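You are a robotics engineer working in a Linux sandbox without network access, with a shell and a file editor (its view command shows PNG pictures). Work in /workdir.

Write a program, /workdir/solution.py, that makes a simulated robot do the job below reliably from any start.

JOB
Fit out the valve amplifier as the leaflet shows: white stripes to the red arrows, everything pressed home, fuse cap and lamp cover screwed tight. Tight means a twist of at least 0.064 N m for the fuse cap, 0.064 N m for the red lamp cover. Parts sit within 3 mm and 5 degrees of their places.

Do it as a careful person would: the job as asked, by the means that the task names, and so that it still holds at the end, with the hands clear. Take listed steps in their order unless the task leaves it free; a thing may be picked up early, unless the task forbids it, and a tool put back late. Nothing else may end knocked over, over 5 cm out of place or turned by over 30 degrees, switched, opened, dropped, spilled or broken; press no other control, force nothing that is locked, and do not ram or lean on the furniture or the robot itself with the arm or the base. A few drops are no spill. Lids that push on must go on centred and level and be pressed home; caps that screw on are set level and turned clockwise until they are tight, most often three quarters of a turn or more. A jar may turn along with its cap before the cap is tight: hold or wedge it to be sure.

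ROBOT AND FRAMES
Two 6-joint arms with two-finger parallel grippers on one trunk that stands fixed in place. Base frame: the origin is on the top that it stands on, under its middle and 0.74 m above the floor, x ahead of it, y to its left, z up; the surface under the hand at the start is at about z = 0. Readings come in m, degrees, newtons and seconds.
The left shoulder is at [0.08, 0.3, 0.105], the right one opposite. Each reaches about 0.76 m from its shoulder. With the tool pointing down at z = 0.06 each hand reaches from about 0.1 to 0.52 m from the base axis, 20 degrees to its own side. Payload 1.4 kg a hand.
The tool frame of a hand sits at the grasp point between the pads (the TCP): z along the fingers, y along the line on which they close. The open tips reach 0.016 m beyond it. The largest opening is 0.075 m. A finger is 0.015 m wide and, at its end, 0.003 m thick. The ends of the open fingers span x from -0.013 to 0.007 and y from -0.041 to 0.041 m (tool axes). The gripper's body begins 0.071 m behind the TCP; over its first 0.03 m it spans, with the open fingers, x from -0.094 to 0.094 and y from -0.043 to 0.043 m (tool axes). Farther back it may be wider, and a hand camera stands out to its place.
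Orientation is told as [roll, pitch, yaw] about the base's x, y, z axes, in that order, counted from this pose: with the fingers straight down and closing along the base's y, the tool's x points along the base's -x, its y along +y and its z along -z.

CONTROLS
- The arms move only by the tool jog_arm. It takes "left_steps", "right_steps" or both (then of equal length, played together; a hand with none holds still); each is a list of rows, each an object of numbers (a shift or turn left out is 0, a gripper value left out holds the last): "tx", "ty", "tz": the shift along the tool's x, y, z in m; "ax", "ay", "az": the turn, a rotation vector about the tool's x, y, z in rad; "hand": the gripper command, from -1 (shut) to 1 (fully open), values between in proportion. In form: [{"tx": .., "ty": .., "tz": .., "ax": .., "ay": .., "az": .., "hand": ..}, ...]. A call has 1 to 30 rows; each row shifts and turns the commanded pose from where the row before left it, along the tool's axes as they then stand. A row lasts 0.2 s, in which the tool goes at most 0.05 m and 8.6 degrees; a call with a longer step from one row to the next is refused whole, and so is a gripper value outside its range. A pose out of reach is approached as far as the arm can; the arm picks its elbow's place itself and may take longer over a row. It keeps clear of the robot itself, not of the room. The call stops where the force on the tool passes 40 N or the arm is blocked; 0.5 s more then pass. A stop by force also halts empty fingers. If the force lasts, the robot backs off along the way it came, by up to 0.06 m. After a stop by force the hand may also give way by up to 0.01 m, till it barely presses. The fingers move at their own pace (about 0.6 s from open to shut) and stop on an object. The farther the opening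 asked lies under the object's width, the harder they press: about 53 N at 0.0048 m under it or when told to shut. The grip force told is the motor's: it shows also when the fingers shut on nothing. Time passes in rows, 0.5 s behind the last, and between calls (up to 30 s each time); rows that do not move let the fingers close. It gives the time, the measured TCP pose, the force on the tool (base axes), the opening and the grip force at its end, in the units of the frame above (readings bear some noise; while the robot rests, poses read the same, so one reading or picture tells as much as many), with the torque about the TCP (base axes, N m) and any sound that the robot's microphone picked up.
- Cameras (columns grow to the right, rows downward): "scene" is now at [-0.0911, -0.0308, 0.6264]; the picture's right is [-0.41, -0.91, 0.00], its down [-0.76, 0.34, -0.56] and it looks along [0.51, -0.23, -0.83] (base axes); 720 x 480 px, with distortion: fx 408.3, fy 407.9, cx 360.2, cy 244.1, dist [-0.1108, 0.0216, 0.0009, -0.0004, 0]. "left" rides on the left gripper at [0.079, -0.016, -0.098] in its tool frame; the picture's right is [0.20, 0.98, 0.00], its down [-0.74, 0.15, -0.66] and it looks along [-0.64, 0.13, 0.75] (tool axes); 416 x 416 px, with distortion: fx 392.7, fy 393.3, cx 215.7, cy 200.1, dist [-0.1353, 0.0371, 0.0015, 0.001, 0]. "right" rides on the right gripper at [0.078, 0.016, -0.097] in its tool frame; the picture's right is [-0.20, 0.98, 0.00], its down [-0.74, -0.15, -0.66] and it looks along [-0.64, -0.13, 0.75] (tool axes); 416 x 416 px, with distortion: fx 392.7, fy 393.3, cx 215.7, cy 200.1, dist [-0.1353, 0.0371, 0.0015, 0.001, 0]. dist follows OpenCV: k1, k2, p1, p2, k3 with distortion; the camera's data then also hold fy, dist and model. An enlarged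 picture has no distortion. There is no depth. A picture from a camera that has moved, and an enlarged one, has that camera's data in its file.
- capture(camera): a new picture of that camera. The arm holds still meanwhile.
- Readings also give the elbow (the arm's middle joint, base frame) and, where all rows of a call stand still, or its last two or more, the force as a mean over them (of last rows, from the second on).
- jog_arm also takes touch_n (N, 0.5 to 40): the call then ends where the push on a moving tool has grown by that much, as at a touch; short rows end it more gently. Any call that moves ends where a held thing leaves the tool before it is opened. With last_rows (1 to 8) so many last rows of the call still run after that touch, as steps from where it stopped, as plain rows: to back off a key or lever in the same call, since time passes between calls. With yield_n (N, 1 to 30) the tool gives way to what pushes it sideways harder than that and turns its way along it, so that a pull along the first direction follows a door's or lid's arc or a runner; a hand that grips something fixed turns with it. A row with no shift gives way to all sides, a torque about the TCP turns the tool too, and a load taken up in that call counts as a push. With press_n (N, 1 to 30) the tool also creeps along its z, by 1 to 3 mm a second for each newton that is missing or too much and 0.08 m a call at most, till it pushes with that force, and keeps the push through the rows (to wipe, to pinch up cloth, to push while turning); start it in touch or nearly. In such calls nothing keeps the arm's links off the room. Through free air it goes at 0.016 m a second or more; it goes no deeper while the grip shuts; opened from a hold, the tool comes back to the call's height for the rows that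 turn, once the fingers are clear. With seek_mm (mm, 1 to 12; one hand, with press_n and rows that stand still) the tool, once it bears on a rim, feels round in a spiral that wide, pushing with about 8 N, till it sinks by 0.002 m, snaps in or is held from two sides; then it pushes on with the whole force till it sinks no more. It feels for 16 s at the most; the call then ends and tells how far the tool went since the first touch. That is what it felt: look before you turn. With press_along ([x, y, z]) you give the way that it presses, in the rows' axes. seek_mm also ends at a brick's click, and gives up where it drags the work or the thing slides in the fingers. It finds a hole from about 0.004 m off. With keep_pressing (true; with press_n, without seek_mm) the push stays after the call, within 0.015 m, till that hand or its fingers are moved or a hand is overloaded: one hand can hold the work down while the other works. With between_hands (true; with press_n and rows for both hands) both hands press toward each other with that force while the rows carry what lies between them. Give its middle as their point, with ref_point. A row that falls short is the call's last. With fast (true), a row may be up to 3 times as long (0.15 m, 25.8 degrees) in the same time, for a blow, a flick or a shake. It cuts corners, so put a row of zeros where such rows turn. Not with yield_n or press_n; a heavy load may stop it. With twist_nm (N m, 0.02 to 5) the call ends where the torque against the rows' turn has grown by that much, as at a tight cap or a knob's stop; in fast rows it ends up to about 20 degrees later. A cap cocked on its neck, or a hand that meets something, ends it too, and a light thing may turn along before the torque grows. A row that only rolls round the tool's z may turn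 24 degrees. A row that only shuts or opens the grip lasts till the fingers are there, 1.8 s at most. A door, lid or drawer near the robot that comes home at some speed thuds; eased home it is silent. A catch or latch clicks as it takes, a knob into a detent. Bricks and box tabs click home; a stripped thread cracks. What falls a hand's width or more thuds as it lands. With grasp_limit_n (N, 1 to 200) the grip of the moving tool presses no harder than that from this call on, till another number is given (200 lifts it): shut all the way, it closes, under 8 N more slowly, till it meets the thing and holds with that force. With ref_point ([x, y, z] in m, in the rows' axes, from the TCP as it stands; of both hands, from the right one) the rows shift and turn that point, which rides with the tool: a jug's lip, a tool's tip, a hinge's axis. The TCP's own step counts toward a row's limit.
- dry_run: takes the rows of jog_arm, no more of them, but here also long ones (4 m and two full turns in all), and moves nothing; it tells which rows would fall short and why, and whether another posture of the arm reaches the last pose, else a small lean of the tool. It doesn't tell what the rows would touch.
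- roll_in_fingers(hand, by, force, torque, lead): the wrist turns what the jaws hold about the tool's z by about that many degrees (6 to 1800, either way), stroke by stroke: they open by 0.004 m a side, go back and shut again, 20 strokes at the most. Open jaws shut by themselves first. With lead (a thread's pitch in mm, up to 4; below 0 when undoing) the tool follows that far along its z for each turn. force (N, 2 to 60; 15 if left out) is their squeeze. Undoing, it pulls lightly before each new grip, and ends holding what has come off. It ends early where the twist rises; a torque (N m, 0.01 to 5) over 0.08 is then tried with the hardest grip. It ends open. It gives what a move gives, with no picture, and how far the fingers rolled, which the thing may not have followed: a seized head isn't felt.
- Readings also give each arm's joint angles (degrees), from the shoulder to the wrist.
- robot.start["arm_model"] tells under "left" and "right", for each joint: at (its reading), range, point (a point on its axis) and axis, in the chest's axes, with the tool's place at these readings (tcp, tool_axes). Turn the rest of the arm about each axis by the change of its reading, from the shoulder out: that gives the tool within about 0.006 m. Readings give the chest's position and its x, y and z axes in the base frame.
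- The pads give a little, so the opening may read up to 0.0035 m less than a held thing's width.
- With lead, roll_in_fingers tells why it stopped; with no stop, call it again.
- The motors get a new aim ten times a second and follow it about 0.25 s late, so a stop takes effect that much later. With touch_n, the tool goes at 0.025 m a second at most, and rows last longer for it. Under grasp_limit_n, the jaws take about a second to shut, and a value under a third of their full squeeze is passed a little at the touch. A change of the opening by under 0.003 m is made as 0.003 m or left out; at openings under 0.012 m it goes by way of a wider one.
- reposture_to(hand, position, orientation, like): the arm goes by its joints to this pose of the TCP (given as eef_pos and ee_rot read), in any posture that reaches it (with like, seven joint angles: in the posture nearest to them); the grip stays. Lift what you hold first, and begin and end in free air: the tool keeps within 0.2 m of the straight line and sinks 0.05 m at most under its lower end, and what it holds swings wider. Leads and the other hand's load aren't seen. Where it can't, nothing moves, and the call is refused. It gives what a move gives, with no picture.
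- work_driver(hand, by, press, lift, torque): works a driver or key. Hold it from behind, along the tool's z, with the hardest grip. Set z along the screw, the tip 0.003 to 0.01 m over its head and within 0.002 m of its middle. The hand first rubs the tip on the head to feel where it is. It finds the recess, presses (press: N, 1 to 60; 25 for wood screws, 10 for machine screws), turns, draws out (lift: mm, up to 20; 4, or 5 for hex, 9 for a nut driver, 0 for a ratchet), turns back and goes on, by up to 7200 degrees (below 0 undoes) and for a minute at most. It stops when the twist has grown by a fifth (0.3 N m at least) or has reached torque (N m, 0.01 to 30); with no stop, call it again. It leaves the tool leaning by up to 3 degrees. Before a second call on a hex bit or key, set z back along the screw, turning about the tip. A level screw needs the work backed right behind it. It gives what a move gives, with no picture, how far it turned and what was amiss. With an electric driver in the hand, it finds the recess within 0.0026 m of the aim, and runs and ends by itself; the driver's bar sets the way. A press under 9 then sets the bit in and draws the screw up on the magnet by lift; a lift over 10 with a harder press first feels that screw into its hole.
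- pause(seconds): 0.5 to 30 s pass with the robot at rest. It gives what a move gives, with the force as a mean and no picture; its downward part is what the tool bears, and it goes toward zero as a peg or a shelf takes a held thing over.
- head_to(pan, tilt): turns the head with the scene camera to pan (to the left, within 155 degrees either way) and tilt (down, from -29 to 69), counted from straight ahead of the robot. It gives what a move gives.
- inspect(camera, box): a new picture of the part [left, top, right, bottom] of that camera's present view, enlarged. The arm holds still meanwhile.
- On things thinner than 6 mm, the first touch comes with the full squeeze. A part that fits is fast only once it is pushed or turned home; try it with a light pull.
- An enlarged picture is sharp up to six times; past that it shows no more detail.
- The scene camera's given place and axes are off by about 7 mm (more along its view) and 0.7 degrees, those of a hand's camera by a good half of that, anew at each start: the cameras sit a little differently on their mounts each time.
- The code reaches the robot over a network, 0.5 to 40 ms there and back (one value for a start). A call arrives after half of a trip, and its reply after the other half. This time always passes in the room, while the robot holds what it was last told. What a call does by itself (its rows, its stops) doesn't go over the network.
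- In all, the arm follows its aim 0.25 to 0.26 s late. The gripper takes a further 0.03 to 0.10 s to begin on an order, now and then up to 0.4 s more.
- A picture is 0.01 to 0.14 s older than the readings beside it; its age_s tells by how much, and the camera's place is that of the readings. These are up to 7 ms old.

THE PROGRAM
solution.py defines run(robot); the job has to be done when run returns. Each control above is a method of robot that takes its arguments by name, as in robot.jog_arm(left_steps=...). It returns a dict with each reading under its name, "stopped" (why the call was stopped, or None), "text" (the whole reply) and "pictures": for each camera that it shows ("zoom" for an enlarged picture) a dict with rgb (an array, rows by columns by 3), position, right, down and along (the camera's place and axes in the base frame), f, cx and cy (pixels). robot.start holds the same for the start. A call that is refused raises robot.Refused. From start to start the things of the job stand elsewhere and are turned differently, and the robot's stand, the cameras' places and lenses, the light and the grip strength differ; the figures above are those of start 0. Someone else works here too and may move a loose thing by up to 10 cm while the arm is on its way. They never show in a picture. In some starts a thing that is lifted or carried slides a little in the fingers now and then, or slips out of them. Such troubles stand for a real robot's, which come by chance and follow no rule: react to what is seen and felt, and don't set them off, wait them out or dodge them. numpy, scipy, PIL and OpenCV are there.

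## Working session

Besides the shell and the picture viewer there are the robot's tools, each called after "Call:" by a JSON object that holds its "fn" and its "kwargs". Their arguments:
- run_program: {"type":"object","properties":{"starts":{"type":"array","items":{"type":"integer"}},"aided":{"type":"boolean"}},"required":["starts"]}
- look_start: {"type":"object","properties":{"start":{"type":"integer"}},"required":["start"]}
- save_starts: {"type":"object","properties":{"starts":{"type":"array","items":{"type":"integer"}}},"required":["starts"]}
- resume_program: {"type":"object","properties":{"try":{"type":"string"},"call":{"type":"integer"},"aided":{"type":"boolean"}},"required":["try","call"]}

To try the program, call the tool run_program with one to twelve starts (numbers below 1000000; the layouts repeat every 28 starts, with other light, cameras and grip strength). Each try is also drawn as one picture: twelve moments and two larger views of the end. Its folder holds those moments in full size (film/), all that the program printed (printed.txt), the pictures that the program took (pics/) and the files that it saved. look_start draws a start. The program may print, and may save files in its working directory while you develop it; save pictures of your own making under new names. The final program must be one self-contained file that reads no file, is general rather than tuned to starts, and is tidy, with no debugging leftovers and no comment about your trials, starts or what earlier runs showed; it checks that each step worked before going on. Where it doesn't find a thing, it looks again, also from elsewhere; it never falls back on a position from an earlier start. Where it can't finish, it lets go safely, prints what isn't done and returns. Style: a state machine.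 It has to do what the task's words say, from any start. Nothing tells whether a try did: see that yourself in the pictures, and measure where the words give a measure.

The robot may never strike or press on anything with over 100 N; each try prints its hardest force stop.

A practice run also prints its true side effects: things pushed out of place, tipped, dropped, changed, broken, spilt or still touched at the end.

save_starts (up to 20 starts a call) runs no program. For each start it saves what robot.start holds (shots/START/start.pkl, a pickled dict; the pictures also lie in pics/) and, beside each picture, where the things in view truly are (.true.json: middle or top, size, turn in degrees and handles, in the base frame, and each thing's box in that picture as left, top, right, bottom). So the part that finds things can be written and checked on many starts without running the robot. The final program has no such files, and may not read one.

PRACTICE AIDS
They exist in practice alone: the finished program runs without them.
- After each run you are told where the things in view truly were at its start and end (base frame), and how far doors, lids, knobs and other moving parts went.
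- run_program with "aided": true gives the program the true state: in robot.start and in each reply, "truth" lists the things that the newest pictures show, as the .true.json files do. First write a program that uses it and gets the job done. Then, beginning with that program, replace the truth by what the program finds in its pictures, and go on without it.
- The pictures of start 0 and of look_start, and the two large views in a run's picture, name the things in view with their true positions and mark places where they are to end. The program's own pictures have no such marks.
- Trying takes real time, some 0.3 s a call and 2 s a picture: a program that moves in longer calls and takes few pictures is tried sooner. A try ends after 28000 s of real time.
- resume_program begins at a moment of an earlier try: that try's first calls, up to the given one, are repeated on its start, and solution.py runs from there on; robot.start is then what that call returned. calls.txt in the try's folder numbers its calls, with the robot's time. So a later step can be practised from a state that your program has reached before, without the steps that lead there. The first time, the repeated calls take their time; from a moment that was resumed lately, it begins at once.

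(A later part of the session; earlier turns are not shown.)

```bash
cd /workdir; cat src/85_hands.py
```

```text
# ----------------------------------------------------------------------------
# Taking parts, putting them down and fitting them
# ----------------------------------------------------------------------------

SCREWING_SQUEEZE, TIGHT_TWIST, THREAD_ANGLE = 40.0, 0.17, 3.1 * 360 * DEG
LIGHT_PUSH, PUSHES_IN_HAND, PUSHES_ON_TOP = 2.0, (9, 18, 23), (18, 25, 30, 34)
TRIES_ASIDE = (0.0, 0.0, 0.6, -0.6, 0.0)


class Hands:
    """The work of the hand that holds a part."""

    def __init__(self, rig, bench, arms, eyes):
        self.rig, self.bench, self.arms, self.eyes = rig, bench, arms, eyes
        self.opening, self.width = FULL_OPENING, 0.0

    def settle_at(self, tool, speed=0.06, tolerance=0.0015):
        """Glides to a pose and makes up for what the arm stays short of it."""
        rig, side = self.rig, self.arms.side
        lead = rig.lead_toward(side, tool)
        rig.glide(side, tool, speed, lead)
        if np.linalg.norm(rig.tool(side)[:3, 3] - tool[:3, 3]) > tolerance:
            rig.glide(side, tool, speed, np.clip(lead + joints_for(side, tool) - rig.joints(side), -3 * JOINT_LAG, 3 * JOINT_LAG))

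    def come_to(self, pick):
        """Brings the open hand from just short of a hold into it."""
        rig, side = self.rig, pick.side
        self.opening = pick.opening
        if abs(rig.aim[side] - pick.opening) > 0.002:
            rig.set_fingers(side, pick.opening)
        rig.glide(side, shifted(pick.tool, 0.7 * pick.way))
        self.settle_at(pick.tool)

    def take(self, part, pick):
        rig, arms, side = self.rig, self.arms, pick.side
        self.come_to(pick)
        rig.set_fingers(side, 0.0)
        grip, height = pinched(part.kind, inverse(rig.tool(side)) @ part.frame)
        self.width = rig.width(side)
        if not 2 * part.kind.radius_at(height + np.array([-0.006, 0.006])).min() - 0.0037 < self.width < pick.opening - 0.003:
            raise Trouble(f"the fingers did not close on the {part.kind.name}")
        arms.held, arms.grip, part.handled = part, grip, True

    def holds(self):
        return self.arms.held is not None and self.rig.width(self.arms.side) > 0.6 * self.width

    def make_sure_of_hold(self):
        if not self.holds():
            raise Trouble(f"the {self.arms.held.kind.name} has slipped out of the fingers")

    def foot(self):
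        return apply(self.rig.tool(self.arms.side), self.arms.grip[:3, 3])

    def push(self, force):
        return self.rig.push(self.arms.side, self.arms.grip[:3, 3], force)

    def lift(self, straight):
        """Draws the part straight up by so much, or else takes the best way into the clear; it is let go if it is stuck."""
        rig, side, part, start = self.rig, self.arms.side, self.arms.held, self.foot()[2]
        tool = rig.tool(side)
        way = straight * UP if straight else way_off(rig.calibration, self.arms.router(side, self.width), tool, HOVER)[0]
        rig.glide(side, shifted(tool, way), 0.06)
        if self.foot()[2] < start + straight - 0.012 and self.push(-PUSHES_IN_HAND[-1]) < start + 0.006:
            self.let_go()
            raise Trouble(f"the {part.kind.name} is stuck")
        self.arms.follow()
        self.make_sure_of_hold()
        part.seat = None

    def let_go(self):
        rig, arms, part = self.rig, self.arms, self.arms.held
        rig.ease(arms.side)
        rig.set_fingers(arms.side, self.opening)
        arms.held = None
        self.back_off(part)

    def back_off(self, part):
        rig, side = self.rig, self.arms.side
        tool = rig.tool(side)
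        way, _ = way_from(rig.calibration, self.bench, part, side, self.opening, tool)
        rig.glide(side, shifted(tool, way))

    def put_back(self, pick):
        """Returns what the hand holds to where it was taken."""
        if np.linalg.norm(self.rig.tool(pick.side)[:3, 3] - pick.tool[:3, 3]) > 0.05:
            self.arms.travel(pick.side, joints_for(pick.side, shifted(pick.tool, pick.way)))
        self.settle_at(pick.tool, 0.04, 0.004)
        self.arms.follow()
        self.let_go()

    def lookouts(self, place, frame):
        """Tool poses from which to aim at a place: right over it, or first drawn back if the part would hide it."""
        arms, calibration = self.arms, self.rig.calibration
        over = shifted(frame, place.lift * UP) @ inverse(arms.grip)
        if isinstance(place, (Hole, Seat)) and over[2, 0] > 0.45:
            tools = shifted(over, np.array([[0.0], [0.02]]) * UP - (0.026 + arms.held.kind.radius) * unit(over[:3, 0] * (1, 1, 0)))
            yield from tools[room_for(calibration, arms.router(arms.side, self.width), tools) > 0.005][:1]
        yield over

    def aim(self, place, frame, level=None):
        """Looks at the held part and its place; returns the pose in which it is to end there."""
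        bench, part, foot = self.bench, self.arms.held, frame[:3, 3]
        self.make_sure_of_hold()
        if isinstance(place, Rest):
            sight = self.eyes.look_in_hand(level=level)
            if isinstance(place, Hole):
                self.eyes.find_rack(sight, 0.002 if level is None else 0.004)
                self.arms.follow()
                foot = bench.hole_near(foot)
        else:
            post = np.array([*foot[:2], DECK_Z])
            sight = self.eyes.look_in_hand(post + 0.01 * np.vstack([circle(4), 2.5 * UP]), level)
            if place.holder:
                foot = foot + self.eyes.find_holder(sight, place.holder, post) - post
        keyed = isinstance(place, Seat) and part.kind.stripe
        return along_axis(frame[:3, 2], foot, (frame if keyed else part.frame)[:3, 0])

    def line_up(self, place, frame):
        """Moves the part until it shows right over its place; returns the pose in which it is to end."""
        rig, arms = self.rig, self.arms
        for _ in range(3):
            frame = self.aim(place, frame)
            column = shifted(frame @ inverse(arms.grip), np.linspace(place.lift, 0, 4)[:, None] * UP)
            step = step_between(rig.tool(arms.side), column[0])
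            room = room_for(rig.calibration, empty_hand(arms.side, self.width, self.bench.obstacles([arms.held])), column)
            if room.min() < -0.0015 or np.linalg.norm(step[3:]) > 30 * DEG:
                raise Trouble(f"the {arms.held.kind.name} sits too differently in the fingers")
            if np.linalg.norm(step[:3]) < 0.005 and np.linalg.norm(step[3:]) < 5 * DEG:
                break
            rig.glide(arms.side, column[0], lead=rig.lead_toward(arms.side, column[0]))
        return frame

    def tool_at(self, frame, height):
        """The tool's pose with the part over its own, and its foot so high."""
        return shifted(frame, (height - frame[2, 3]) * UP) @ inverse(self.arms.grip)

    def lower_in(self, place, frame):
        """Lowers the part past each ledge from a hover just over it, stirring it where it is held up; returns whether it is down.

        What goes over something is always stirred on the last ledge, as that is too low to be told by the height alone.
        """
        rig, arms = self.rig, self.arms
        for ledge, floor in zip(place.ledges, [*np.add(place.ledges[1:], 0.004), frame[2, 3]]):
            descent = Descent(rig, arms.side, arms.grip[:3, 3], self.tool_at(frame, ledge + 0.004))
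            descent.hover_at(descent.target, place.play / 2)
            height, past = descent.feel_down(ledge, floor), max(ledge - 0.005, floor + 0.002)
            for anyway in (ledge == place.ledges[-1] < place.rim, False):
                if (anyway or height > past) and not rig.latches():
                    height = self.stir(frame, height, 0.001 + 3 * place.play)
            if height > past or rig.latches():
                return rig.latches() != 0
        return True

    def stir(self, frame, height, radius):
        """Draws the foot to and fro through its place in ever new directions, under a light push; returns how high it then is."""
        side, foot, middle = self.arms.side, self.arms.grip[:3, 3], self.tool_at(frame, height)
        ways = np.repeat(circle(16)[7 * np.arange(9) % 16], 3, axis=0) * np.resize([0.4, 1, 1], 27)[:, None]
        self.rig.jog(side, [bent(side, joints_for(side, shifted(middle, radius * way)), foot, LIGHT_PUSH * (0.5 * way - 1.5 * UP))
                            for way in [*ways, 0 * UP]])
        return self.push(4 * LIGHT_PUSH)

    def slanted(self, place, frame, way, tilt, along, height):
        """The tool's pose with the part leaning by a share of the slant, and its foot so far along a way and so high."""
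        turn = Rotation.from_rotvec(tilt * np.copysign(place.slant, place.slide) * np.cross(UP, way)).as_matrix()
        return pose(turn @ frame[:3, :3], np.append(frame[:2, 3], height) + along * way) @ inverse(self.arms.grip)

    def slides(self, place, frame):
        """The ways along which the arm has room to slide the part in; best are those in the arm's own plane."""
        arms, reach = self.arms, abs(place.slide)
        across = link_frames(arms.side, joints_for(arms.side, self.tool_at(frame, place.rim)))[0][:3, 1]
        router = empty_hand(arms.side, self.width, self.bench.obstacles([arms.held]))
        for line in (np.cross(UP, across), across) if reach else ():
            ways = [way for way in (line, -line) if room_for(self.rig.calibration, router, np.array(
                [self.slanted(place, frame, way, 1, along, place.rim + up) for along, up in ((-reach, 0.015), (reach / 2, -0.003))])).min() > 0.002]
            if ways:
                return ways
        return []

    def slide_in(self, place, frame, way):
        """Draws the leaning part over the rim until its edge catches in the hole, and rights it; returns whether it is in."""
        rig, side, foot, reach = self.rig, self.arms.side, self.arms.grip[:3, 3], abs(place.slide)

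        def posture(tilt, along, height, force=0 * UP):
            return bent(side, joints_for(side, self.slanted(place, frame, way, tilt, along * reach, height)), foot, force)

        top = place.rim + 0.003 + 1.5 * reach * np.sin(place.slant)
        rig.jog(side, [posture(0, 0, top + 0.003), posture(0.5, -0.5, top + 0.005)])
        descent = Descent(rig, side, foot, self.slanted(place, frame, way, 1, -reach, top))
        descent.hover_at(descent.target, reach / 3)
        rig.jog(side, descent.lead + [posture(1, -1, (top + place.rim) / 2), posture(1, -1, place.rim - 0.001),
                                      posture(1, -1, place.rim - 0.001, -LIGHT_PUSH / 2 * UP)])
        touch = min(self.foot()[2], place.rim + 0.002) - 0.001
        drawing = [posture(1, 1.4 * share - 1, touch, LIGHT_PUSH * (share * way - UP)) for share in (0.25, 0.5, 0.75, 1)]
        righting = [posture(tilt, 0.4, touch - 0.002 * (1 - tilt), LIGHT_PUSH * (way - UP)) for tilt in (0.8, 0.6, 0.4, 0.2, 0, 0)]
        rig.jog(side, descent.lead * (1, 0, 0, 0, 1, 1) + (drawing + righting))
        height = self.push(2 * LIGHT_PUSH)
        if height > max(touch - 0.0028, place.rim - 0.005):
            return False
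        rig.glide(side, shifted(rig.tool(side), min(frame[2, 3] - height - 0.001, -0.002) * UP), 0.025)
        return self.foot()[2] < max(touch - 0.0055, frame[2, 3] + 0.003)

    def feed_in(self, place, frame):
        """Gets the part into its place in light touches, with a new look after each miss; returns its pose there."""
        self.rig.heard = ""
        for attempt, aside in enumerate(TRIES_ASIDE):
            ways = self.slides(place, frame)
            if ways:
                way = ways[attempt % len(ways)]
                is_down = self.slide_in(place, shifted(frame, aside * place.slide * np.cross(UP, ways[0])), way)
            else:
                is_down = self.lower_in(place, frame)
            if is_down and (isinstance(place, Hole) or np.linalg.norm((self.foot() - frame[:3, 3])[:2]) < 0.007):
                return frame
            sunk = place.rim - self.foot()[2]
            if sunk > 0.004:
                self.lift(sunk + 0.012)
            frame = self.aim(place, frame, None if sunk > 0.004 else place.rim)
        raise Trouble(f"the {self.arms.held.kind.name} does not go in")

    def put_down(self, rest, frame):
        arms, part = self.arms, self.arms.held
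        if isinstance(rest, Hole):
            frame = self.feed_in(rest, self.line_up(rest, frame))
        else:
            try:
                frame = self.line_up(rest, frame)
            except Mistaken:
                part.handled = part.oriented = False
            self.settle_at(shifted(frame, -0.0015 * UP) @ inverse(arms.grip), 0.04, 0.004)
        self.make_sure_of_hold()
        arms.follow()
        part.move_to(frame[:3, 3], frame[:3, 2])
        part.examined = part.handled and frame[2, 2] > 0.99
        self.let_go()

    def press_home(self, seat):
        """Pushes the part till it snaps in, as hard as fingers and wrist allow; or lightly to its level, if it does not snap."""
        rig, arms = self.rig, self.arms
        if seat.snaps:
            for force in np.unique(np.minimum(PUSHES_IN_HAND, rig.most_push(arms.side, arms.grip[:3, 3]))):
                if not rig.latches():
                    self.push(force)
            if rig.latches() < 0:
                raise Trouble(f"the {seat.kind.name} has loosened what is under it")
        elif not any(self.foot()[2] < seat.level + 0.002 or self.push(force) < seat.level + 0.003 for force in (5, 10)):
            raise Trouble(f"the {seat.kind.name} does not go home")

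    def insert(self, seat, frame):
        part = self.arms.held
        frame = self.line_up(seat, frame)
        if part.kind.stripe and not part.stripe_seen:
            raise Trouble(f"the stripe of the {part.kind.name} does not show")
        frame = self.feed_in(seat, frame)
        part.seat = seat
        self.press_home(seat)
        part.frame = frame
        self.let_go()
        part.frame = shifted(frame, -seat.drop * UP)

    def press_on_top(self, part, pick):
        """Pushes a part that is in its seat with the fingertips, ever harder, till it snaps."""
        rig, side, tips = self.rig, pick.side, TIP_Z * UP
        rig.heard, self.opening, above = "", pick.opening, shifted(pick.tool, 0.006 * UP)
        rig.glide(side, shifted(above, 0.007 * UP))
        descent = Descent(rig, side, tips, above)
        descent.hover_at(above, 0.001)
        descent.sink(0.009)
        is_there = rig.push(side, tips, 9) > part.point(part.kind.length)[2] - 0.007
        for force in PUSHES_ON_TOP:
            if is_there and rig.latches() < 1:
                rig.push(side, tips, force)
        rig.ease(side)
        rig.glide(side, shifted(rig.tool(side), 0.008 * UP))
        self.back_off(part)
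        if not is_there:
            raise Mistaken(f"no {part.kind.name} is under the fingertips")

    def twist_after(self, side, postures):
        """Turns what the fingers hold; returns the torque that this takes, which is endless where they skid round it."""
        try:
            self.rig.jog(side, postures, fast=True)
        except Trouble:
            if "left the tool" in str(self.rig.reply["stopped"]):
                return np.inf
            raise
        return self.rig.twist(side)

    def screw_tight(self, part, pick, arc):
        """Turns a cap clockwise in strokes along an arc of tool poses, till its thread is used up and it is tight twice running.

        The twist that counts as tight is the one asked for and the friction of the wrist on top.
        """
        rig, side = self.rig, pick.side
        ahead, back = joints_for(side, shifted(arc, -0.003 * UP)), joints_for(side, arc)
        self.come_to(pick)
        turned, twists = 0.0, []
        while turned < 2 * THREAD_ANGLE:
            rig.set_fingers(side, 0.0, SCREWING_SQUEEZE)
            if rig.width(side) < 0.0135:
                raise Mistaken(f"no {part.kind.name} is between the fingers")
            for rows in np.array_split(np.arange(len(arc))[::-2][::-1], 1 + len(arc) // 12):
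                twists.append(self.twist_after(side, ahead[rows]))
            turned += (len(arc) - 1) * ARC_STEP
            rig.set_fingers(side, pick.opening)
            rig.relax(side)
            if turned > THREAD_ANGLE and min(twists[-2:]) > TIGHT_TWIST:
                return self.back_off(part)
            rig.jog(side, np.concatenate([back[::-3], back[[0, 0]]]), fast=True)
        raise Trouble(f"the {part.kind.name} does not get tight")
```

```bash
cd /workdir; cat src/80_eyes.py
```

```text
# ----------------------------------------------------------------------------
# Moving the arms about, and looking
# ----------------------------------------------------------------------------

class Arms:
    """Moves one arm at a time among all that is known, with the other one parked."""

    def __init__(self, rig, bench):
        self.rig, self.bench = rig, bench
        self.side, self.held, self.grip = "right", None, None
        self.unexplored = [box(bench.chassis, (-0.2, -0.6, -0.1), (0.5, 0.6, 0.11))]

    def router(self, side, opening):
        on_tool, other = hand_spheres(side, opening), other_side(side)
        if self.held and side == self.side:
            spheres = self.held.spheres()
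            on_tool = np.vstack([on_tool, np.column_stack([apply(self.grip, spheres[:, :3]), spheres[:, 3]])])
        return Router(side, self.bench.obstacles([self.held]) + self.unexplored + idle_arm(other, self.rig.joints(other)), on_tool)

    def move(self, side, goal, opening=None, tries=3):
        router = self.router(side, min(self.rig.width(side), opening or FULL_OPENING))
        try:
            self.rig.jog(side, router.rows(router.route(self.rig.joints(side), goal)), opening, fast=True)
        except Astray:
            if tries == 1:
                raise
            self.move(side, goal, opening, tries - 1)

    def park(self, side):
        if sweep(self.rig.joints(side), PARK) > 1:
            self.move(side, PARK)

    def park_both(self):
        for side in (self.side, other_side(self.side)):
            self.park(side)

    def can_reach(self, goal):
        try:
            self.router(self.side, self.rig.width(self.side)).route(self.rig.joints(self.side), goal)
        except Trouble:
            return False
        return True

    def travel(self, side, goal, opening=None):
        self.park(other_side(side))
        self.side = side
        self.move(side, goal, opening)

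    def follow(self):
        """Brings the held part's pose up to date; returns the tool's."""
        tool = self.rig.tool(self.side)
        self.held.frame = tool @ self.grip
        return tool

    def views(self, side, point, distances):
        """Postures in which the hand's camera looks at a point from clear air, and its poses there."""
        swing, slope, roll, distance = (grid.ravel() for grid in np.meshgrid(
            heading(circle(18)), np.array([5, 20, 35, 48]) * DEG, heading(circle(18)), distances))
        turns = axis_turn(2, swing) @ axis_turn(1, slope) @ axis_turn(2, roll) @ TOOL_DOWN
        cameras = pose(turns, point + distance[:, None] * (0.12 * turns[..., 1] - turns[..., 2]))
        joints = joints_for(side, cameras @ inverse(self.rig.calibration.mount(side)))
        good = np.flatnonzero(joint_margin(joints) > 6 * DEG)
        router = self.router(side, self.rig.width(side)) if self.held else empty_hand(side, FULL_OPENING, self.bench.obstacles() + self.unexplored)
        good = good[router.gaps(joints[good]) > 0.025]
        return joints[good], cameras[good]


class Eyes:
    """Keeps the bench and the calibration up to date from pictures."""

    def __init__(self, rig, bench, arms):
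        self.rig, self.bench, self.arms = rig, bench, arms
        self.gains = {camera: np.ones(3) for camera in rig.lenses}
        self.unseen = np.zeros((0, 3))

    def screens(self, camera, without=(), fixtures=None):
        rig, solids = self.rig, list(self.bench.fixtures() if fixtures is None else fixtures)
        solids += [solid for part in self.bench.parts if part.sure and part not in without for solid in part.solids()]
        solids += [solid for side in SIDES if side != camera for solid in arm_solids(side, rig.joints(side))]
        fingers = [corners for side in SIDES for corners in finger_corners(rig.tool(side), rig.width(side))]
        return Screens([solid.corners() for solid in solids] + fingers)

    def sight(self, picture, without=(), fixtures=None):
        screens = self.screens(picture.camera, without, fixtures)
        gains = white_balance(picture, self.bench.chassis, screens)
        if gains is not None:
            self.gains[picture.camera] = gains
        return Sight(picture, self.gains[picture.camera], screens)

    def register(self, picture, reach):
        """Takes in the marks of the chassis that a picture shows; returns how many."""
        return self.rig.calibration.take_in(picture, self.screens(picture.camera), reach)

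    # Calibrating

    def calibrate(self):
        rig, bench = self.rig, self.bench
        rig.turn_head(bench.chassis[:3, 3])
        corners = apply(bench.chassis, [(x, y, DECK_Z) for x in (-0.09, 0.09) for y in (-0.17, 0.17)])
        if not self.register(rig.look_closely("scene", corners), 0.025):
            raise Trouble("the chassis does not show clearly")
        for side in SIDES:
            bench.move_chassis(rig.calibration.chassis)
            self.calibrate_arm(side)
        rig.calibration.fix_chassis()
        bench.move_chassis(rig.calibration.chassis)

    def calibrate_arm(self, side):
        """Looks at the chassis in postures that differ as much as they can."""
        rig, used, pictures, good = self.rig, [], [], 0
        for y in (0.1, -0.1, 0.05, -0.05, 0.0, 0.1, -0.1, 0.05, -0.05):
            joints, cameras = self.arms.views(side, apply(self.bench.chassis, (0, y + 0.03 * SIDES[side], DECK_Z)), (0.22, 0.28, 0.36))
            if len(joints) and good < 5:
                novelty = np.min([np.minimum(abs(joints - before)[:, 3:], 50 * DEG).sum(1) for before in used], 0) if used else 0
                best = np.argmin(8 * cameras[:, 2, 3] + 4 * cameras[:, 2, 2] + sweep(joints, rig.joints(side)) / 10 - novelty / (30 * DEG))
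                used.append(joints[best])
                self.arms.travel(side, joints[best], FULL_OPENING)
                pictures.append(rig.look(side))
                good += self.register(pictures[-1], 0.025) > 0
        self.arms.park(side)
        rig.calibration.take_in_fingertips(pictures + [rig.look(side)], rig.width(side))
        if good < 2:
            raise Trouble(f"the {side} hand's camera does not find the chassis")

    # Finding parts

    def survey(self):
        """Goes over the whole mat with the head's camera."""
        rig, bench, wide, tiles = self.rig, self.bench, [], []
        for y in np.arange(-0.39, 0.6, 0.225):
            wide.append(rig.turn_head(apply(bench.chassis, (0, y, 0))))
            for x in (-0.23, 0, 0.24):
                tile = rig.look_closely("scene", apply(bench.chassis, [(x + u, y + v, 0.02) for u in (-0.12, 0.12) for v in (-0.113, 0.113)]), 0.05)
                if tile:
                    self.register(tile, 0.012)
                    tiles.append(tile)
        rig.calibration.head_moved()
        for picture in wide + tiles:
            rig.calibration.locate(picture)
        sights = [self.sight(picture, fixtures=bench.fixtures()[:-4]) for picture in wide + tiles]
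        bench.rack = fit_outline(sights, bench.rack, board_outline(RACK_HALF, RACK_TOP), "wood")
        bench.tray = fit_outline(sights, bench.tray, board_outline(TRAY_HALF, TRAY_TOP), "wood")
        bench.leaflet = fit_outline(sights, bench.leaflet, leaflet_outline, "pale")
        sights, screens = sights[len(wide):], self.screens("scene")
        for sight in sights:
            sight.screens = screens
        self.find_rack(max(sights, key=lambda sight: len(rack_holes(sight, bench.rack)[0])), 0.02)
        self.arms.unexplored, self.unseen = [], bench.ground_cells()
        self.take_stock(sights)

    def take_stock(self, sights):
        """Adds the missing parts that show to the bench, in the place of doubtful ones, and strikes off the ground that was seen."""
        bench = self.bench
        bench.parts = [part for part in bench.parts if part.sure or not any(sight.sees(part.middle) for sight in sights)]
        fuse = find_fuse(sights, bench) if bench.missing(FUSE) else None
        bench.parts += [fuse] if fuse else []
        kinds = KINDS
        while kinds:
            found = [part for part in find_parts(sights, bench, [kind for kind in kinds if bench.missing(kind) > 0])
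                     if not any(overlap(part, other) or overlap(other, part) for other in bench.parts)]
            bench.parts += found
            kinds = [kind for kind in KINDS if any(part.kind is kind and part.sure for part in found)]
        ranked = sorted(bench.parts, key=lambda part: -part.quality - part.fitted)
        bench.parts = [part for kind in KINDS for part in [part for part in ranked if part.kind is kind][:kind.count]]
        for sight in sights:
            pixels = sight.picture.project(self.unseen)
            bare = (sight.share(pixels, COLOURS.index("ground")) > 0.6) | (sight.picture.camera != "scene")
            self.unseen = self.unseen[~(bare & sight.picture.holds(pixels, 25) & sight.sees(self.unseen))]

    def review(self, picture, chosen=None):
        """Measures the loose parts that a hand's picture shows whole, gives up those that are gone, and takes in new ones."""
        sight = self.sight(picture)
        for part in self.bench.loose():
            sight.screens = self.screens(picture.camera, [part])
            whole = sight.sees(part.corners() + 0.002 * UP).mean() > 0.8 and picture.scale_at(part.middle) < 0.0009
            if part is chosen or whole and not part.examined and not part.in_rack:
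                met = refit(sight, self.bench, part)
                part.quality = max(met, part.quality)
                if met < DOUBTFUL * part.kind.least:
                    self.give_up(part)
        if chosen in self.bench.parts:
            self.bench.parts = [part for part in self.bench.parts if part is chosen or part.handled or not overlap(chosen, part)]
        sight.screens = self.screens(picture.camera)
        self.take_stock([sight])

    def give_up(self, part):
        """Strikes a part off the bench and marks the ground round it to be searched."""
        self.bench.parts.remove(part)
        cells = self.bench.ground_cells()
        far = np.linalg.norm(self.unseen - part.middle, axis=1) >= 0.13
        self.unseen = np.vstack([self.unseen[far], cells[np.linalg.norm(cells - part.middle, axis=1) < 0.13]])

    def search(self):
        """Looks with a hand's camera at the likeliest ground not yet seen; returns whether there was any."""
        rig, bench = self.rig, self.bench
        sure = [solid for part in bench.parts if part.sure for solid in part.solids()]
        while len(self.unseen):
            weights = bench.chance_of_parts(self.unseen) * (gaps(sure, self.unseen[:, None], 0.006, floor=False) > 0)
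            for part in bench.parts:
                weights += (not part.sure) * 5 * (np.linalg.norm(self.unseen - part.middle, axis=1) < 0.025)
            apart = np.linalg.norm(self.unseen[:, None] - self.unseen, axis=-1)
            centre = np.argmax((apart < 0.07) @ weights)
            if weights[apart[centre] < 0.07].sum() < 2:
                break
            target, near, choices = self.unseen[centre], apart[centre] < 0.16, []
            screens = Screens([solid.corners() for solid in bench.fixtures() + sure])
            for side in SIDES:
                joints, cameras = self.arms.views(side, target, (0.24, 0.32))
                effort = sweep(joints, rig.joints(side)) / 60 + 0.1 * (side != self.arms.side)
                for index in np.argsort(effort + cameras[:, 2, 2])[:120:2]:
                    pixels = rig.lenses[side].project(self.unseen[near], cameras[index])
                    shows = rig.lenses[side].holds(pixels, 30) & (pixels[:, 1] < 280) & ~screens.hide(cameras[index, :3, 3], self.unseen[near])
                    choices.append((weights[near] @ shows * np.exp(-effort[index]), side, joints[index]))
            gain, side, joints = max(choices, key=lambda choice: choice[0], default=(0, None, None))
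            if gain > 1:
                self.arms.travel(side, joints, FULL_OPENING)
                picture = rig.look(side)
                self.register(picture, 0.008)
                self.review(picture)
                self.unseen = self.unseen[np.linalg.norm(self.unseen - target, axis=1) > 0.02]
                return True
            self.unseen = self.unseen[apart[centre] > 0.04]
        return False

    # Looking at the rack

    def find_rack(self, sight, doubt):
        """Measures the rack, which may be off by so much; returns whether enough of its holes show."""
        holes, pixels = rack_holes(sight, self.bench.rack)
        rack = self.rig.calibration.take_in_rack(sight.picture, self.bench.rack, holes, pixels, doubt) if len(holes) > 1 else None
        if rack is not None:
            self.bench.move_rack(rack)
        return rack is not None

    def look_at_rack(self, posture):
        """Measures the rack from above, past the held part, with the arm near to the posture in which it is to work there."""
        rig, arms, side = self.rig, self.arms, self.arms.side
        holes = apply(self.bench.rack, np.insert(RACK_HOLES, 2, RACK_TOP + 0.002, axis=1))
        joints, cameras = arms.views(side, holes.mean(0), (0.24, 0.3))
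        mount = rig.calibration.mount(side)
        points = apply(mount @ inverse(cameras), (holes[:, None] + 0.014 * circle(4)).reshape(-1, 3))
        hand = Screens(finger_corners(pose(), rig.width(side)) + [Part(arms.held.kind, arms.grip).corners()])
        lens, screens = rig.lenses[side], Screens([solid.corners() for solid in self.bench.obstacles([arms.held])])
        shows = lens.holds(lens.project(points, mount), 4) & ~hand.hide(mount[:3, 3], points)
        shows = shows.reshape(len(joints), -1, 4).all(-1)
        costs = abs(joints - posture) @ (3, 1, 1, 1, 2, 1) / (30 * DEG)
        near = np.argsort(costs - shows.sum(1))[:30]
        counts = [np.sum(shows[index] & ~screens.hide(cameras[index, :3, 3], holes)) for index in near]
        for index in near[np.argsort(costs[near] - 5 * np.sqrt(counts))][:9:4]:
            if arms.can_reach(joints[index]):
                arms.travel(side, joints[index])
                arms.follow()
                if self.find_rack(self.sight(self.look_with_hand()), 0.008):
                    return

    # Looking at one part

    def look_with_hand(self):
        picture = self.rig.look(self.arms.side)
        self.register(picture, 0.008)
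        return picture

    def view(self, part):
        """Brings a hand's camera to a clear view of a part's side, and of its end if that tells which way round it is."""
        rig, choices = self.rig, []
        screens, slant = Screens([solid.corners() for solid in self.bench.obstacles([part])]), 0.6 if part.kind is SHIELD else 0.0
        for side, distances in itertools.product(SIDES, ((0.2, 0.26), (0.33, 0.4))):
            joints, cameras = self.arms.views(side, part.middle, distances)
            facing = unit(cameras[:, :3, 3] - part.middle) @ part.frame[:3, 2]
            costs = sweep(joints, rig.joints(side)) / 15 + (side != self.arms.side) + 4 * np.maximum(abs(abs(facing) - slant), 0.3 - slant / 3)
            for index in np.argsort(costs)[:40]:
                hidden = screens.hide(cameras[index, :3, 3], part.corners() + 0.002 * UP).mean()
                choices.append((costs[index] + 10 * hidden + 15 * distances[0], side, joints[index]))
        if choices:
            _, side, joints = sorted(choices, key=lambda choice: choice[0])[min(7 * part.setbacks, len(choices) - 1)]
            self.arms.travel(side, joints, FULL_OPENING)

    def examine(self, part):
        self.view(part)
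        self.review(self.look_with_hand(), part)
        if part not in self.bench.parts:
            raise Trouble(f"no {part.kind.name} shows where it was expected")
        part.examined = True

    def check(self, part):
        """Measures a part once more from just short of the hold on it."""
        bench, picture = self.bench, self.look_with_hand()
        sight = self.sight(picture, [part])
        if part.in_rack:
            self.find_rack(sight, 0.005)
        met = refit(sight, bench, part, 0.002)
        if met < DOUBTFUL * part.kind.least:
            part.examined = False
            raise Trouble(f"the {part.kind.name} does not show from above the hold")
        foot, axis = bench.rested(part)
        if met > part.kind.least:
            part.frame = self.rig.calibration.take_in_level(picture, part.middle, foot[2] + axis[2] * part.kind.length / 2) @ part.frame

    def look_in_hand(self, target=None, level=None):
        """Measures how the part sits between the fingers, with its foot on the level if that is known.

        Returns the sight, which also takes in the target.
        """
        arms, rig, part = self.arms, self.rig, self.arms.held
        arms.follow()
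        picture = self.look_with_hand()
        tool = arms.follow()
        if part.kind.length < 0.05:
            picture = rig.look_closely(arms.side, np.vstack([part.corners()] + ([] if target is None else [target])), 0.008) or picture
        sight = self.sight(picture, [part])
        if fit_held(sight, part, tool) < 0.5 * part.kind.least:
            raise Mistaken(f"what the fingers hold does not look like the {part.kind.name}")
        if level is not None:
            ray = part.frame[:3, 3] - sight.eye
            part.frame = shifted(part.frame, ray * np.clip((level - part.frame[2, 3]) / ray[2], -0.015, 0.015))
        if part.kind.stripe:
            find_stripe(sight, part)
        arms.grip = inverse(tool) @ part.frame
        sight.screens = self.screens(arms.side, fixtures=[])
        return sight

    def find_holder(self, sight, kind, place):
        """Where the foot of a holder on the deck shows."""
        frame, met = fit_edges(sight, kind, pose(place=place), place, 0.0018 * np.eye(6)[:2])
        return frame[:3, 3] if met > DOUBTFUL * kind.least else place

    def find_seated(self, part):
        """A part in its seat as the hand's camera shows it from close by, or None where no such part shows."""
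        rig, picture = self.rig, self.look_with_hand()
        if part.kind.length < 0.05:
            picture = rig.look_closely(self.arms.side, part.corners(), 0.015) or picture
        sight = self.sight(picture, [part])
        moves, starts = np.diag([0.001, 0.001, 0.0015, 1.5 * DEG, 1.5 * DEG, 0]), np.vstack([2 * circle(4), -1.5 * UP, 2.5 * UP])
        frame, met = fit_near(sight, part.kind, part.frame, part.frame[:3, 3], moves, starts @ np.eye(3, 6))
        seen = Part(part.kind, frame)
        if part.kind.stripe:
            find_stripe(sight, seen)
        return seen if met > 0.85 * part.kind.least else None
```

```bash
cd /workdir; cat src/70_plan.py
```

```text
# ----------------------------------------------------------------------------
# Planning how a part gets to its seat, by way of rests where it is gripped anew
# ----------------------------------------------------------------------------

PARK = np.array([0, -45, 100, 20, 90, 0]) * DEG
SPINS = 24
SPIN_STEP = 2 * np.pi / SPINS
LEANS = np.array([0] + [sign * lean for lean in (8, 16, 24, 32, 40, 45, 50, 55, 60, 68, 79, 90, 105, 120) for sign in (1, -1)]) * DEG
FINGER_ROOM, LEAST_GAP, LEAST_MARGIN, HOVER = 0.005, 0.003, 3 * DEG, 0.035
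HOPELESS, ARC_STEP = 20.0, 8 * DEG
DECK_RESTS = [(-0.066, -0.045), (0.03, 0.155), (0.0, -0.168)]
RACK_RESTS = [(-0.062, 0.0), (0.062, 0.0)]
TRAY_RESTS = [(x, y) for x in (-0.045, 0.02, 0.085) for y in (-0.04, 0.04)]


@functools.cache
def grasps_of(kind):
    """The ways to hold a part: for each the side, the opening and the tool's pose in the part's frame.

    The fingers close across the axis. With no lean they point down along it; the hand's camera is on the x side.
    """
    heights, solids, grasps = np.linspace(0, kind.length, 100), Part(kind, pose()).solids(), []
    for height, lean in itertools.product(np.array(kind.holds) * MM, LEANS):
        bite = np.clip(kind.radius_at(height) - 0.006, 0.002, 0.006)
        tool = pose(axis_turn(1, lean) @ np.diag([1, -1, -1]), (0, 0, height)) @ pose(place=(0, 0, bite - TIP_Z))
        x, _, z = apply(inverse(tool), heights[:, None] * UP).T
        radius = kind.radius_at(heights[(z < TIP_Z) & (z > -0.04) & (x < FINGER_EDGE_X) & (x > finger_back(z))]).max()
        for side in SIDES:
            palm = hand_spheres(side, 0)
            palm = palm[palm[:, 2] < -0.06]
            if radius < kind.radius_at(height) + 0.0012 and gaps(solids, apply(tool, palm[:, :3]), palm[:, 3], floor=False) > 0.006:
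                grasps.append((side, 2 * (kind.radius + FINGER_ROOM), tool))
    return grasps


def margins(calibration, side, joints):
    return joint_margin(joints - calibration.joint_errors(side, np.zeros(6)))


def empty_hand(side, opening, solids):
    """A router for the open hand while the other arm is parked."""
    return Router(side, solids + idle_arm(other_side(side), PARK), hand_spheres(side, opening))


def room_for(calibration, router, tools):
    """The gap round the arm at tool poses; -1 where it does not reach."""
    joints = joints_for(router.side, tools)
    good = margins(calibration, router.side, joints) > LEAST_MARGIN / 2
    room = np.full(good.shape, -1.0)
    room[good] = router.gaps(joints[good])
    return room


def way_off(calibration, router, tool, length):
    """The shift, between the fingers, by which the tool best gets clear from a pose, and the least gap on that way."""
    back, inward = -tool[:3, 2], unit((arm_root(router.side) - tool[:3, 3]) * (1, 1, 0))
    ways = np.array([back, back + 0.5 * UP, back + 2 * UP, UP, UP + 0.5 * inward, back + UP + inward, back + 0.5 * inward, back + 2 * inward])
    ways = length * unit(ways - np.outer(ways @ tool[:3, 1], tool[:3, 1]))
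    shares = np.array([0.15, 0.4, 0.7, 1.0])
    room = room_for(calibration, router, shifted(tool, ways[:, None] * shares[:, None]))
    best = np.argmax(np.minimum(room, 0.002 + 0.01 * shares).sum(1) + 3 * np.minimum(room.min(1), 0.003) - 0.0002 * np.arange(len(ways)))
    return ways[best], room[best].min()


def way_from(calibration, bench, part, side, opening, tool):
    """The same for the open hand, so far that it is well clear of the part."""
    router, hand = empty_hand(side, opening, bench.obstacles([part]) + part.solids()), hand_spheres(side, opening)
    way = None
    for length in (HOVER, 0.05, 0.065, 0.08):
        longer, room = way_off(calibration, router, tool, length)
        if way is not None and room < 0:
            break
        way = longer
        if gaps(part.solids(), apply(shifted(tool, way), hand[:, :3]), hand[:, 3], floor=False) > 0.009:
            break
    return way, room


@dataclass(eq=False)
class Rest:
    """A pose in which a part may be, but for its spin, and how far it has to be lifted from there."""

    frame: np.ndarray
    lift: float = 0.02
    cost: float = 0.0


class Hole(Rest):
    """A rest in the rack, which a valve finds as it does a seat."""

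    rim = RACK_TOP - 0.002
    ledges, play, slide, slant = (rim,), 0.0008, 0.0065, 20 * DEG


@dataclass
class Pick:
    """How a part is taken: the open hand comes to the tool pose from that pose shifted by the way."""

    cost: float
    side: str
    opening: float
    tool: np.ndarray
    way: np.ndarray


def rest_of(part):
    """The rest in which a part is, and its spin there."""
    if part.stands:
        return Rest(part.frame, max(part.depth + 0.007, 0.02)), 0
    frame = along_axis(part.frame[:3, 2], part.frame[:3, 3])
    return Rest(frame), round(heading((inverse(frame) @ part.frame)[:3, 0]) / SPIN_STEP)


def free_rests(bench, part, solids):
    """Places where a part can be put down: lying on the mat, standing on something flat, or in the rack."""
    kind, spots = part.kind, level_grid((0.1, 0.56), (-0.8, 0.7), 0.0, 0.025).reshape(-1, 3)
    spots = spots[on_mat(bench.chassis, spots, 0.08)]
    room = np.min([gaps(solids, spots[:, None] + height * UP, 0.0, floor=False) for height in (0.003, 0.03)], 0)
    reach = np.min([abs(np.linalg.norm(spots - arm_root(side) * (1, 1, 0), axis=1) - 0.3) for side in SIDES], 0)
    merit, rests = np.where((room > min(kind.length / 2 + 0.012, FAR - 0.001)) & (reach < 0.2), room - 0.1 * reach, -np.inf), []
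    for _ in range(14):
        spot = spots[np.argmax(merit)]
        if np.isinf(merit.max()):
            break
        merit[np.linalg.norm(spots - spot, axis=1) < 0.08] = -np.inf
        feet, axes = bench.laid(kind, np.tile(spot, (12, 1)), heading(circle(12)))
        rests += [Rest(along_axis(axis, foot), cost=0.2) for foot, axis in zip(feet, axes)]
        if kind.radius > 0.004 and not kind.stripe:
            rests.append(Rest(pose(place=spot), cost=0.1))
    raised = [Hole(bench.rack @ flat_pose(*hole, 0, RACK_FOOT), 0.032, 0.3) for hole in RACK_HOLES if kind.stripe]
    for frame, top, places in ((bench.chassis, DECK_Z, DECK_RESTS), (bench.rack, RACK_TOP, RACK_RESTS), (bench.tray, TRAY_TOP, TRAY_RESTS)):
        raised += [Rest(frame @ flat_pose(*place, 0, top), cost=0.3) for place in places if 0.006 < kind.radius < 0.012]
    above = [rest.frame[:3, 3] + (rest.lift - 0.02 + kind.radius + 0.012) * UP for rest in raised]
    return rests + list(itertools.compress(raised, gaps(solids, np.reshape(above, (-1, 1, 3)), kind.radius, floor=False) > 0.006))


def crowding(gap):
    return 0.8 * np.clip(1.3 - gap / 0.01, 0, 1) ** 2 + 0.15 * np.clip(1 - gap / 0.03, 0, 1)


class Reaches:
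    """All the ways in which an arm can hold a part at some rests; the fields are arrays of equal length."""

    def __init__(self, calibration, solids, part, rests, grasps, slant=0.15):
        frames, lifts = np.reshape([rest.frame for rest in rests], (-1, 4, 4)), np.array([rest.lift for rest in rests])
        holds = spun(np.arange(SPINS) * SPIN_STEP)[:, None] @ np.array([tool for _, _, tool in grasps])
        upward = np.einsum("ri,sgij->rsgj", frames[:, 2, :3], holds[..., :3, 1:3])
        level = (upward[..., 1] < -0.45) & (abs(upward[..., 0]) < slant)
        cameras = np.array([tool @ calibration.mount(side) for side, _, tool in grasps])[:, :3, 3]
        end_on, rows = abs(unit(cameras - UP * part.kind.length / 2)[:, 2]) > END_ON, []
        for side, opening in sorted({grasp[:2] for grasp in grasps}):
            rest, spin, grasp = np.nonzero(level & [grasp[:2] == (side, opening) for grasp in grasps])
            tools = frames[rest] @ holds[spin, grasp]
            joints, above = (joints_for(side, shifted(tools, share * lifts[rest, None] * UP)) for share in (0, 1))
            margin = np.minimum(margins(calibration, side, joints), margins(calibration, side, above))
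            good, router = np.flatnonzero(margin > LEAST_MARGIN), empty_hand(side, opening, solids)
            for batch in np.array_split(good, 1 + len(good) // 400):
                gap = router.gaps(joints[batch])
                cost = crowding(gap) + 0.2 * np.clip(1 - margin[batch] / (15 * DEG), 0, 1) + 0.25 * (1 + tools[batch, 2, 2])
                cost += abs(tools[batch, 2, 1]) + 0.3 * end_on[grasp[batch]] + part.dislike(side, joints[batch])
                rows.append(np.column_stack([rest[batch], spin[batch], grasp[batch], cost, joints[batch]])[gap > LEAST_GAP])
        table = np.concatenate(rows)
        self.rest, self.spin, self.grasp = table[:, :3].T.astype(int)
        self.cost, self.joints = table[:, 3], table[:, 4:]

    def least(self, rows, count, values):
        """For each row and spin, the least of these ways' costs added to a table's values at the opposite spin."""
        best = np.full((count, SPINS), np.inf)
        np.minimum.at(best, rows, self.cost[:, None] + np.take_along_axis(values, (self.spin[:, None] - np.arange(SPINS)) % SPINS, 1))
        return best


def detour(posture, joints):
    """The cost of getting from where the arm is; it makes a new plan keep to the last one."""
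    return 0.3 * np.tanh(sweep(posture, joints) / 8)


class TightSpot:
    """The search for some hold on a part that is too far away or too close to other things for the plain ones.

    A hold is given by the tool's three angles, the height on the part, how far the fingertips pass
    its axis, where across the pads that lies, how much the way in is steeper than the tool, and how
    much nearer one finger comes to the part than the other.
    """

    def __init__(self, calibration, solids, part, side, posture, haste):
        self.calibration, self.part, self.side, self.posture, self.haste = calibration, part, side, posture, haste
        kind, self.router = part.kind, empty_hand(side, 0.0, solids)
        self.low = np.array([-75 * DEG, -60 * DEG, -np.pi, 0.018 if kind.stripe else 0.003, 0.0015, -0.01, 0.0, -kind.radius / 4])
        self.high = np.array([75 * DEG, 60 * DEG, np.pi, kind.length - 0.004, 0.008, 0.004, 1.5, kind.radius / 4])
        heights = np.union1d(kind.heights, np.linspace(0, kind.length, 9))[:, None, None]
        self.skin = apply(part.frame, (heights * UP + kind.radius_at(heights) * circle(12)).reshape(-1, 3))
        self.shut = hand_spheres(side, 0.0)
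        self.parting = hand_spheres(side, 1.0) - self.shut

    def holds(self, values):
        """Tool poses, openings and ways in."""
        pitch, slant, roll, height, bite, across, steeper, aside = np.clip(values, self.low, self.high).T
        turn = axis_turn(2, heading(self.part.middle - arm_root(self.side))) @ axis_turn(1, pitch) @ axis_turn(0, slant)
        pad = np.column_stack([np.maximum(across, finger_back(TIP_Z - bite) + 0.003), 0 * bite, TIP_Z - bite])
        tools = pose(turn @ axis_turn(2, roll) @ TOOL_DOWN, self.part.point(height)) @ pose(place=-pad)
        x, y, z = np.moveaxis(apply(inverse(tools), self.skin), -1, 0)
        between = (z < TIP_Z + 0.006) & (x < FINGER_EDGE_X + 0.006) & (x > finger_back(z) - 0.006)
        half = np.maximum(np.where(between, abs(y), 0).max(1), self.part.kind.radius_at(height))
        return shifted(tools, aside[:, None] * tools[:, :3, 1]), 2 * (half + 0.0035), HOVER * unit(steeper[:, None] * UP - tools[:, :3, 2])

    def rate(self, values):
        """How good holds are, and their least gaps."""
        tools, openings, ways = self.holds(values)
        skew = np.arcsin(np.minimum(abs(tools[:, :3, 1] @ self.part.frame[:3, 2]), 1))
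        path = joints_for(self.side, shifted(tools, np.array([0, 0.5, 1])[:, None, None] * ways))
        good = (margins(self.calibration, self.side, path).min(0) > LEAST_MARGIN) & (openings < FULL_OPENING)
        good &= (skew < 25 * DEG) | (self.part.kind.length < 0.03)
        palm, room = self.shut[self.shut[:, 2] < -0.06], np.full(len(values), -1.0)
        if good.any():
            self.router.on_tool = self.shut + self.parting * openings[good, None, None]
            room[good] = np.min([self.router.gaps(joints[good]) for joints in path]
                                + [gaps(self.part.solids(), apply(tools[good], palm[:, :3]), palm[:, 3], floor=False)], 0)
        merit = np.minimum(room, 0.007) + 0.8 * np.clip(values[:, 4], 0, 0.005) - 0.007 * np.minimum(skew, 100 * DEG - skew)
        bother = 0.01 * self.haste * detour(self.posture, path[2]) + 0.003 * self.part.dislike(self.side, path[0])
        lean = np.arccos(np.clip(-tools[:, :3, 2] @ self.part.frame[:3, 2], -1, 1))
        if self.part.kind.length < 0.05:
            bother += 0.004 * np.clip(lean - 50 * DEG, 0, 50 * DEG) + 0.1 * abs(values[:, 3] - self.part.kind.holds[-1] * MM)
        return merit - np.nan_to_num(bother) - 0.002 * abs(tools[:, 2, 1]) - 0.6 * abs(values[:, 7]), room

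    def picks(self):
        """Some good holds that differ from one another; after setbacks, a light brush against other things is put up with."""
        values = np.random.default_rng(self.part.setbacks).uniform(self.low, self.high, (6000, len(self.low)))
        least = 0.0005 - 0.001 * min(self.part.setbacks, 3)
        merits, found = self.rate(values)[0], []
        spread = (self.high - self.low) * (0.06, 0.06, 0.025, 0.15, 0.2, 0.2, 0.2, 0.2)
        while len(found) < 6 and merits.max() > -0.5:
            seed = values[np.argmax(merits)]
            merits[np.linalg.norm(values[:, :3] - seed[:3], axis=1) < 0.5] = -1
            found.append(seed + climb(lambda offsets, _: self.rate(seed + offsets)[0], spread, 8, 64))
        holds = zip(*self.rate(np.array(found)), *self.holds(np.array(found))) if found else ()
        return [Pick(HOPELESS / 2 - 100 * merit, self.side, opening, tool, way) for merit, room, tool, opening, way in holds if room > least]


class Plan:
    """What it costs to bring a part to one of some seats, from each rest and each grasp, at each spin of its stripe.

    Rests keep clear of the later solids, which are those of the parts still to be seated.
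    """

    def __init__(self, calibration, bench, part, seats, later):
        self.calibration, self.bench, self.part, self.seats, self.later = calibration, bench, part, seats, later
        kind, solids = part.kind, bench.obstacles([part]) + later
        self.grasps = grasps_of(kind)
        self.rests = free_rests(bench, part, solids)
        between = Reaches(calibration, solids, part, self.rests, self.grasps)
        self.to_seat = np.full((len(self.grasps), SPINS), np.inf)
        ways = self.seat_ways(self.grasps)
        np.minimum.at(self.to_seat, (ways.grasp, ways.spin), ways.cost)
        if not kind.stripe:
            self.to_seat[:] = self.to_seat.min(1, keepdims=True)
        self.by_rest = np.full(self.to_seat.shape, np.inf)
        for _ in range(4):
            onward = between.least(between.rest, len(self.rests), np.minimum(self.to_seat, self.by_rest)[between.grasp])
            self.from_rest = np.minimum(onward, HOPELESS) + np.array([1 + rest.cost for rest in self.rests])[:, None]
            self.by_rest = between.least(between.grasp, len(self.grasps), self.from_rest[between.rest])

    def seat_ways(self, grasps):
        kind = self.part.kind
        rests = [Rest(seat.frame(self.bench.chassis), seat.lift) for seat in self.seats]
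        ways = Reaches(self.calibration, self.bench.obstacles([self.part]), self.part, rests, grasps)
        lean = np.array([np.arctan2(-tool[0, 2], -tool[2, 2]) for _, _, tool in grasps])[ways.grasp]
        ways.cost += 4 * (abs(lean - 12 * DEG) / (45 * DEG)) ** 2
        foot = apply(inverse(np.array([tool @ self.calibration.mount(side) for side, _, tool in grasps])), [(0, 0, -self.seats[0].view)])[:, 0]
        ways.cost += 6 * np.maximum(-foot[:, 1] / foot[:, 2] - 0.36, 0)[ways.grasp]
        if kind.stripe:
            turn = abs(wrap(ways.spin * SPIN_STEP))
            ways.cost += np.where((turn < 50 * DEG) & (lean > -20 * DEG), 0.3 * turn, np.inf)
        return ways

    def pick(self, may_seat, rig, haste=1):
        """How the part is best taken from where it is, or None; the more haste, the nearer to where the arms stand."""
        rest, spin = rest_of(self.part)
        solids, postures = self.bench.obstacles([self.part]), {side: rig.joints(side) for side in SIDES}
        ways = Reaches(self.calibration, solids, self.part, [rest], self.grasps, 0.3)
        onward = np.minimum(self.to_seat, self.by_rest) if may_seat else self.by_rest
        now = np.array([postures[side] for side, _, _ in self.grasps])[ways.grasp]
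        costs = ways.cost + onward[ways.grasp, (ways.spin - spin) % SPINS] + haste * detour(now, ways.joints)
        for index in np.argsort(costs)[:min(25, np.sum(costs < HOPELESS))]:
            side, opening, _ = self.grasps[ways.grasp[index]]
            tool = tool_pose(side, ways.joints[index])
            way, room = way_from(self.calibration, self.bench, self.part, side, opening, tool)
            if room > 0.002 and rig.would_reach(side, tool):
                return Pick(costs[index], side, opening, tool, way)
        picks = [pick for side in SIDES for pick in TightSpot(self.calibration, solids, self.part, side, postures[side], haste).picks()]
        return next((pick for pick in sorted(picks, key=lambda pick: pick.cost) if rig.would_reach(pick.side, pick.tool)), None)

    def puts(self, side, opening, grip, may_seat, may_rack):
        """The seats and rests for a part that is held so, best first, each with the part's pose there."""
        spin = heading(inverse(grip)[:3, 1]) + np.pi / 2
        whole, choices = round(spin / SPIN_STEP), []
        if may_seat:
            turn = whole * SPIN_STEP if self.part.kind.stripe else spin
            ways = self.seat_ways([(side, opening, spun(-turn) @ inverse(grip))])
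            costs = np.where((ways.spin == whole % SPINS) | (not self.part.kind.stripe), ways.cost, np.inf)
            choices += [(cost, self.seats[rest], self.seats[rest].frame(self.bench.chassis) @ spun(at * SPIN_STEP - turn))
                        for cost, rest, at in zip(costs, ways.rest, ways.spin)]
        solids = self.bench.obstacles([self.part])
        router = empty_hand(side, opening, solids)
        for rests, later in ((self.rests, self.later), (self.rests, []), (self.tipped_rests(), [])):
            ways = Reaches(self.calibration, solids + later, self.part, rests, [(side, opening, spun(-spin) @ inverse(grip))], 0.75)
            costs = ways.cost + (self.from_rest[ways.rest, (ways.spin - whole) % SPINS] if rests is self.rests else 0)
            choices += [(cost, rests[rest], rests[rest].frame @ spun(at * SPIN_STEP - spin))
                        for cost, rest, at in zip(costs, ways.rest, ways.spin) if may_rack or not isinstance(rests[rest], Hole)]
            for cost, place, frame in sorted((choice for choice in choices if np.isfinite(choice[0])), key=lambda choice: choice[0])[:40]:
                column = shifted(frame @ inverse(grip), np.linspace(0, place.lift, 5)[:, None] * UP)
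                if room_for(self.calibration, router, column).min() > 0.001:
                    yield place, frame
            choices = []

    def tipped_rests(self):
        """Poses on the mat from which the part falls over into a rest, for a hold that allows nothing better."""
        rests = []
        for rest, tip in itertools.product(self.rests, (-50 * DEG, -25 * DEG, 25 * DEG, 50 * DEG)):
            if abs(rest.frame[2, 2]) < 0.8 and (abs(tip) < 30 * DEG or self.part.kind.length < 0.05):
                frame = rest.frame @ pose(axis_turn(1, tip))
                middle = apply(rest.frame, UP * self.part.kind.length / 2) - apply(frame, UP * self.part.kind.length / 2)
                rests.append(Rest(shifted(frame, np.append(middle[:2], 0.0015 - Part(self.part.kind, frame).corners()[:, 2].min()))))
        return rests


def pressing_hold(calibration, bench, part):
    """How the fingertips best come down on the top of a part in its seat; or None."""
    kind = part.kind
    opening = 2 * (kind.radius_at(kind.length - 0.003) - 0.0045)
    tools = pose(axis_turn(1, LEANS[:11]) @ np.diag([1, -1, -1]), kind.length * UP) @ pose(place=-TIP_Z * UP)
    grasps = [(side, opening, tool) for side in SIDES for tool in tools]
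    ways = Reaches(calibration, bench.obstacles([part]), part, [Rest(part.frame, 0.01)], grasps)
    costs = ways.cost + 6 * (np.tile(LEANS[:11], 2)[ways.grasp] - 8 * DEG) ** 2
    for index in np.argsort(costs)[:25]:
        side = grasps[ways.grasp[index]][0]
        tool = tool_pose(side, ways.joints[index])
        way, room = way_from(calibration, bench, part, side, opening, shifted(tool, 0.004 * UP))
        if room > 0.002:
            return Pick(costs[index], side, opening, tool, way)
    return None


def turning_hold(calibration, bench, part):
    """The hold on a cap in which it can be turned farthest, and the tool's poses clockwise from there; or None for both."""
    spins, holds = -np.arange(0, 2 * np.pi - 0.01, ARC_STEP), []
    for side, opening, grasp in grasps_of(part.kind):
        tools = pose(place=part.frame[:3, 3]) @ spun(spins) @ grasp
        room = room_for(calibration, empty_hand(side, opening, bench.obstacles([part])), tools)
        joints = joints_for(side, tools)
        free = (room > 0.004) & (sweep(joints, np.roll(joints, 1, 0)) < 3) & (grasp[2, 2] < -0.6)
        for first in np.flatnonzero(free):
            arc = (first + np.arange(min(np.argmin(np.roll(free, -first)), 20))) % len(spins)
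            if len(arc) > 3:
                cost = 20 / len(arc) + crowding(room[arc].min()) + 3 * (1 + grasp[2, 2]) + part.dislike(side, joints[first])
                holds.append((cost, side, opening, tools[arc]))
    for cost, side, opening, tools in sorted(holds, key=lambda hold: hold[0])[:25]:
        way, room = way_from(calibration, bench, part, side, opening, tools[0])
        if room > 0.002:
            return Pick(cost, side, opening, tools[0], way), tools
    return None, None
```

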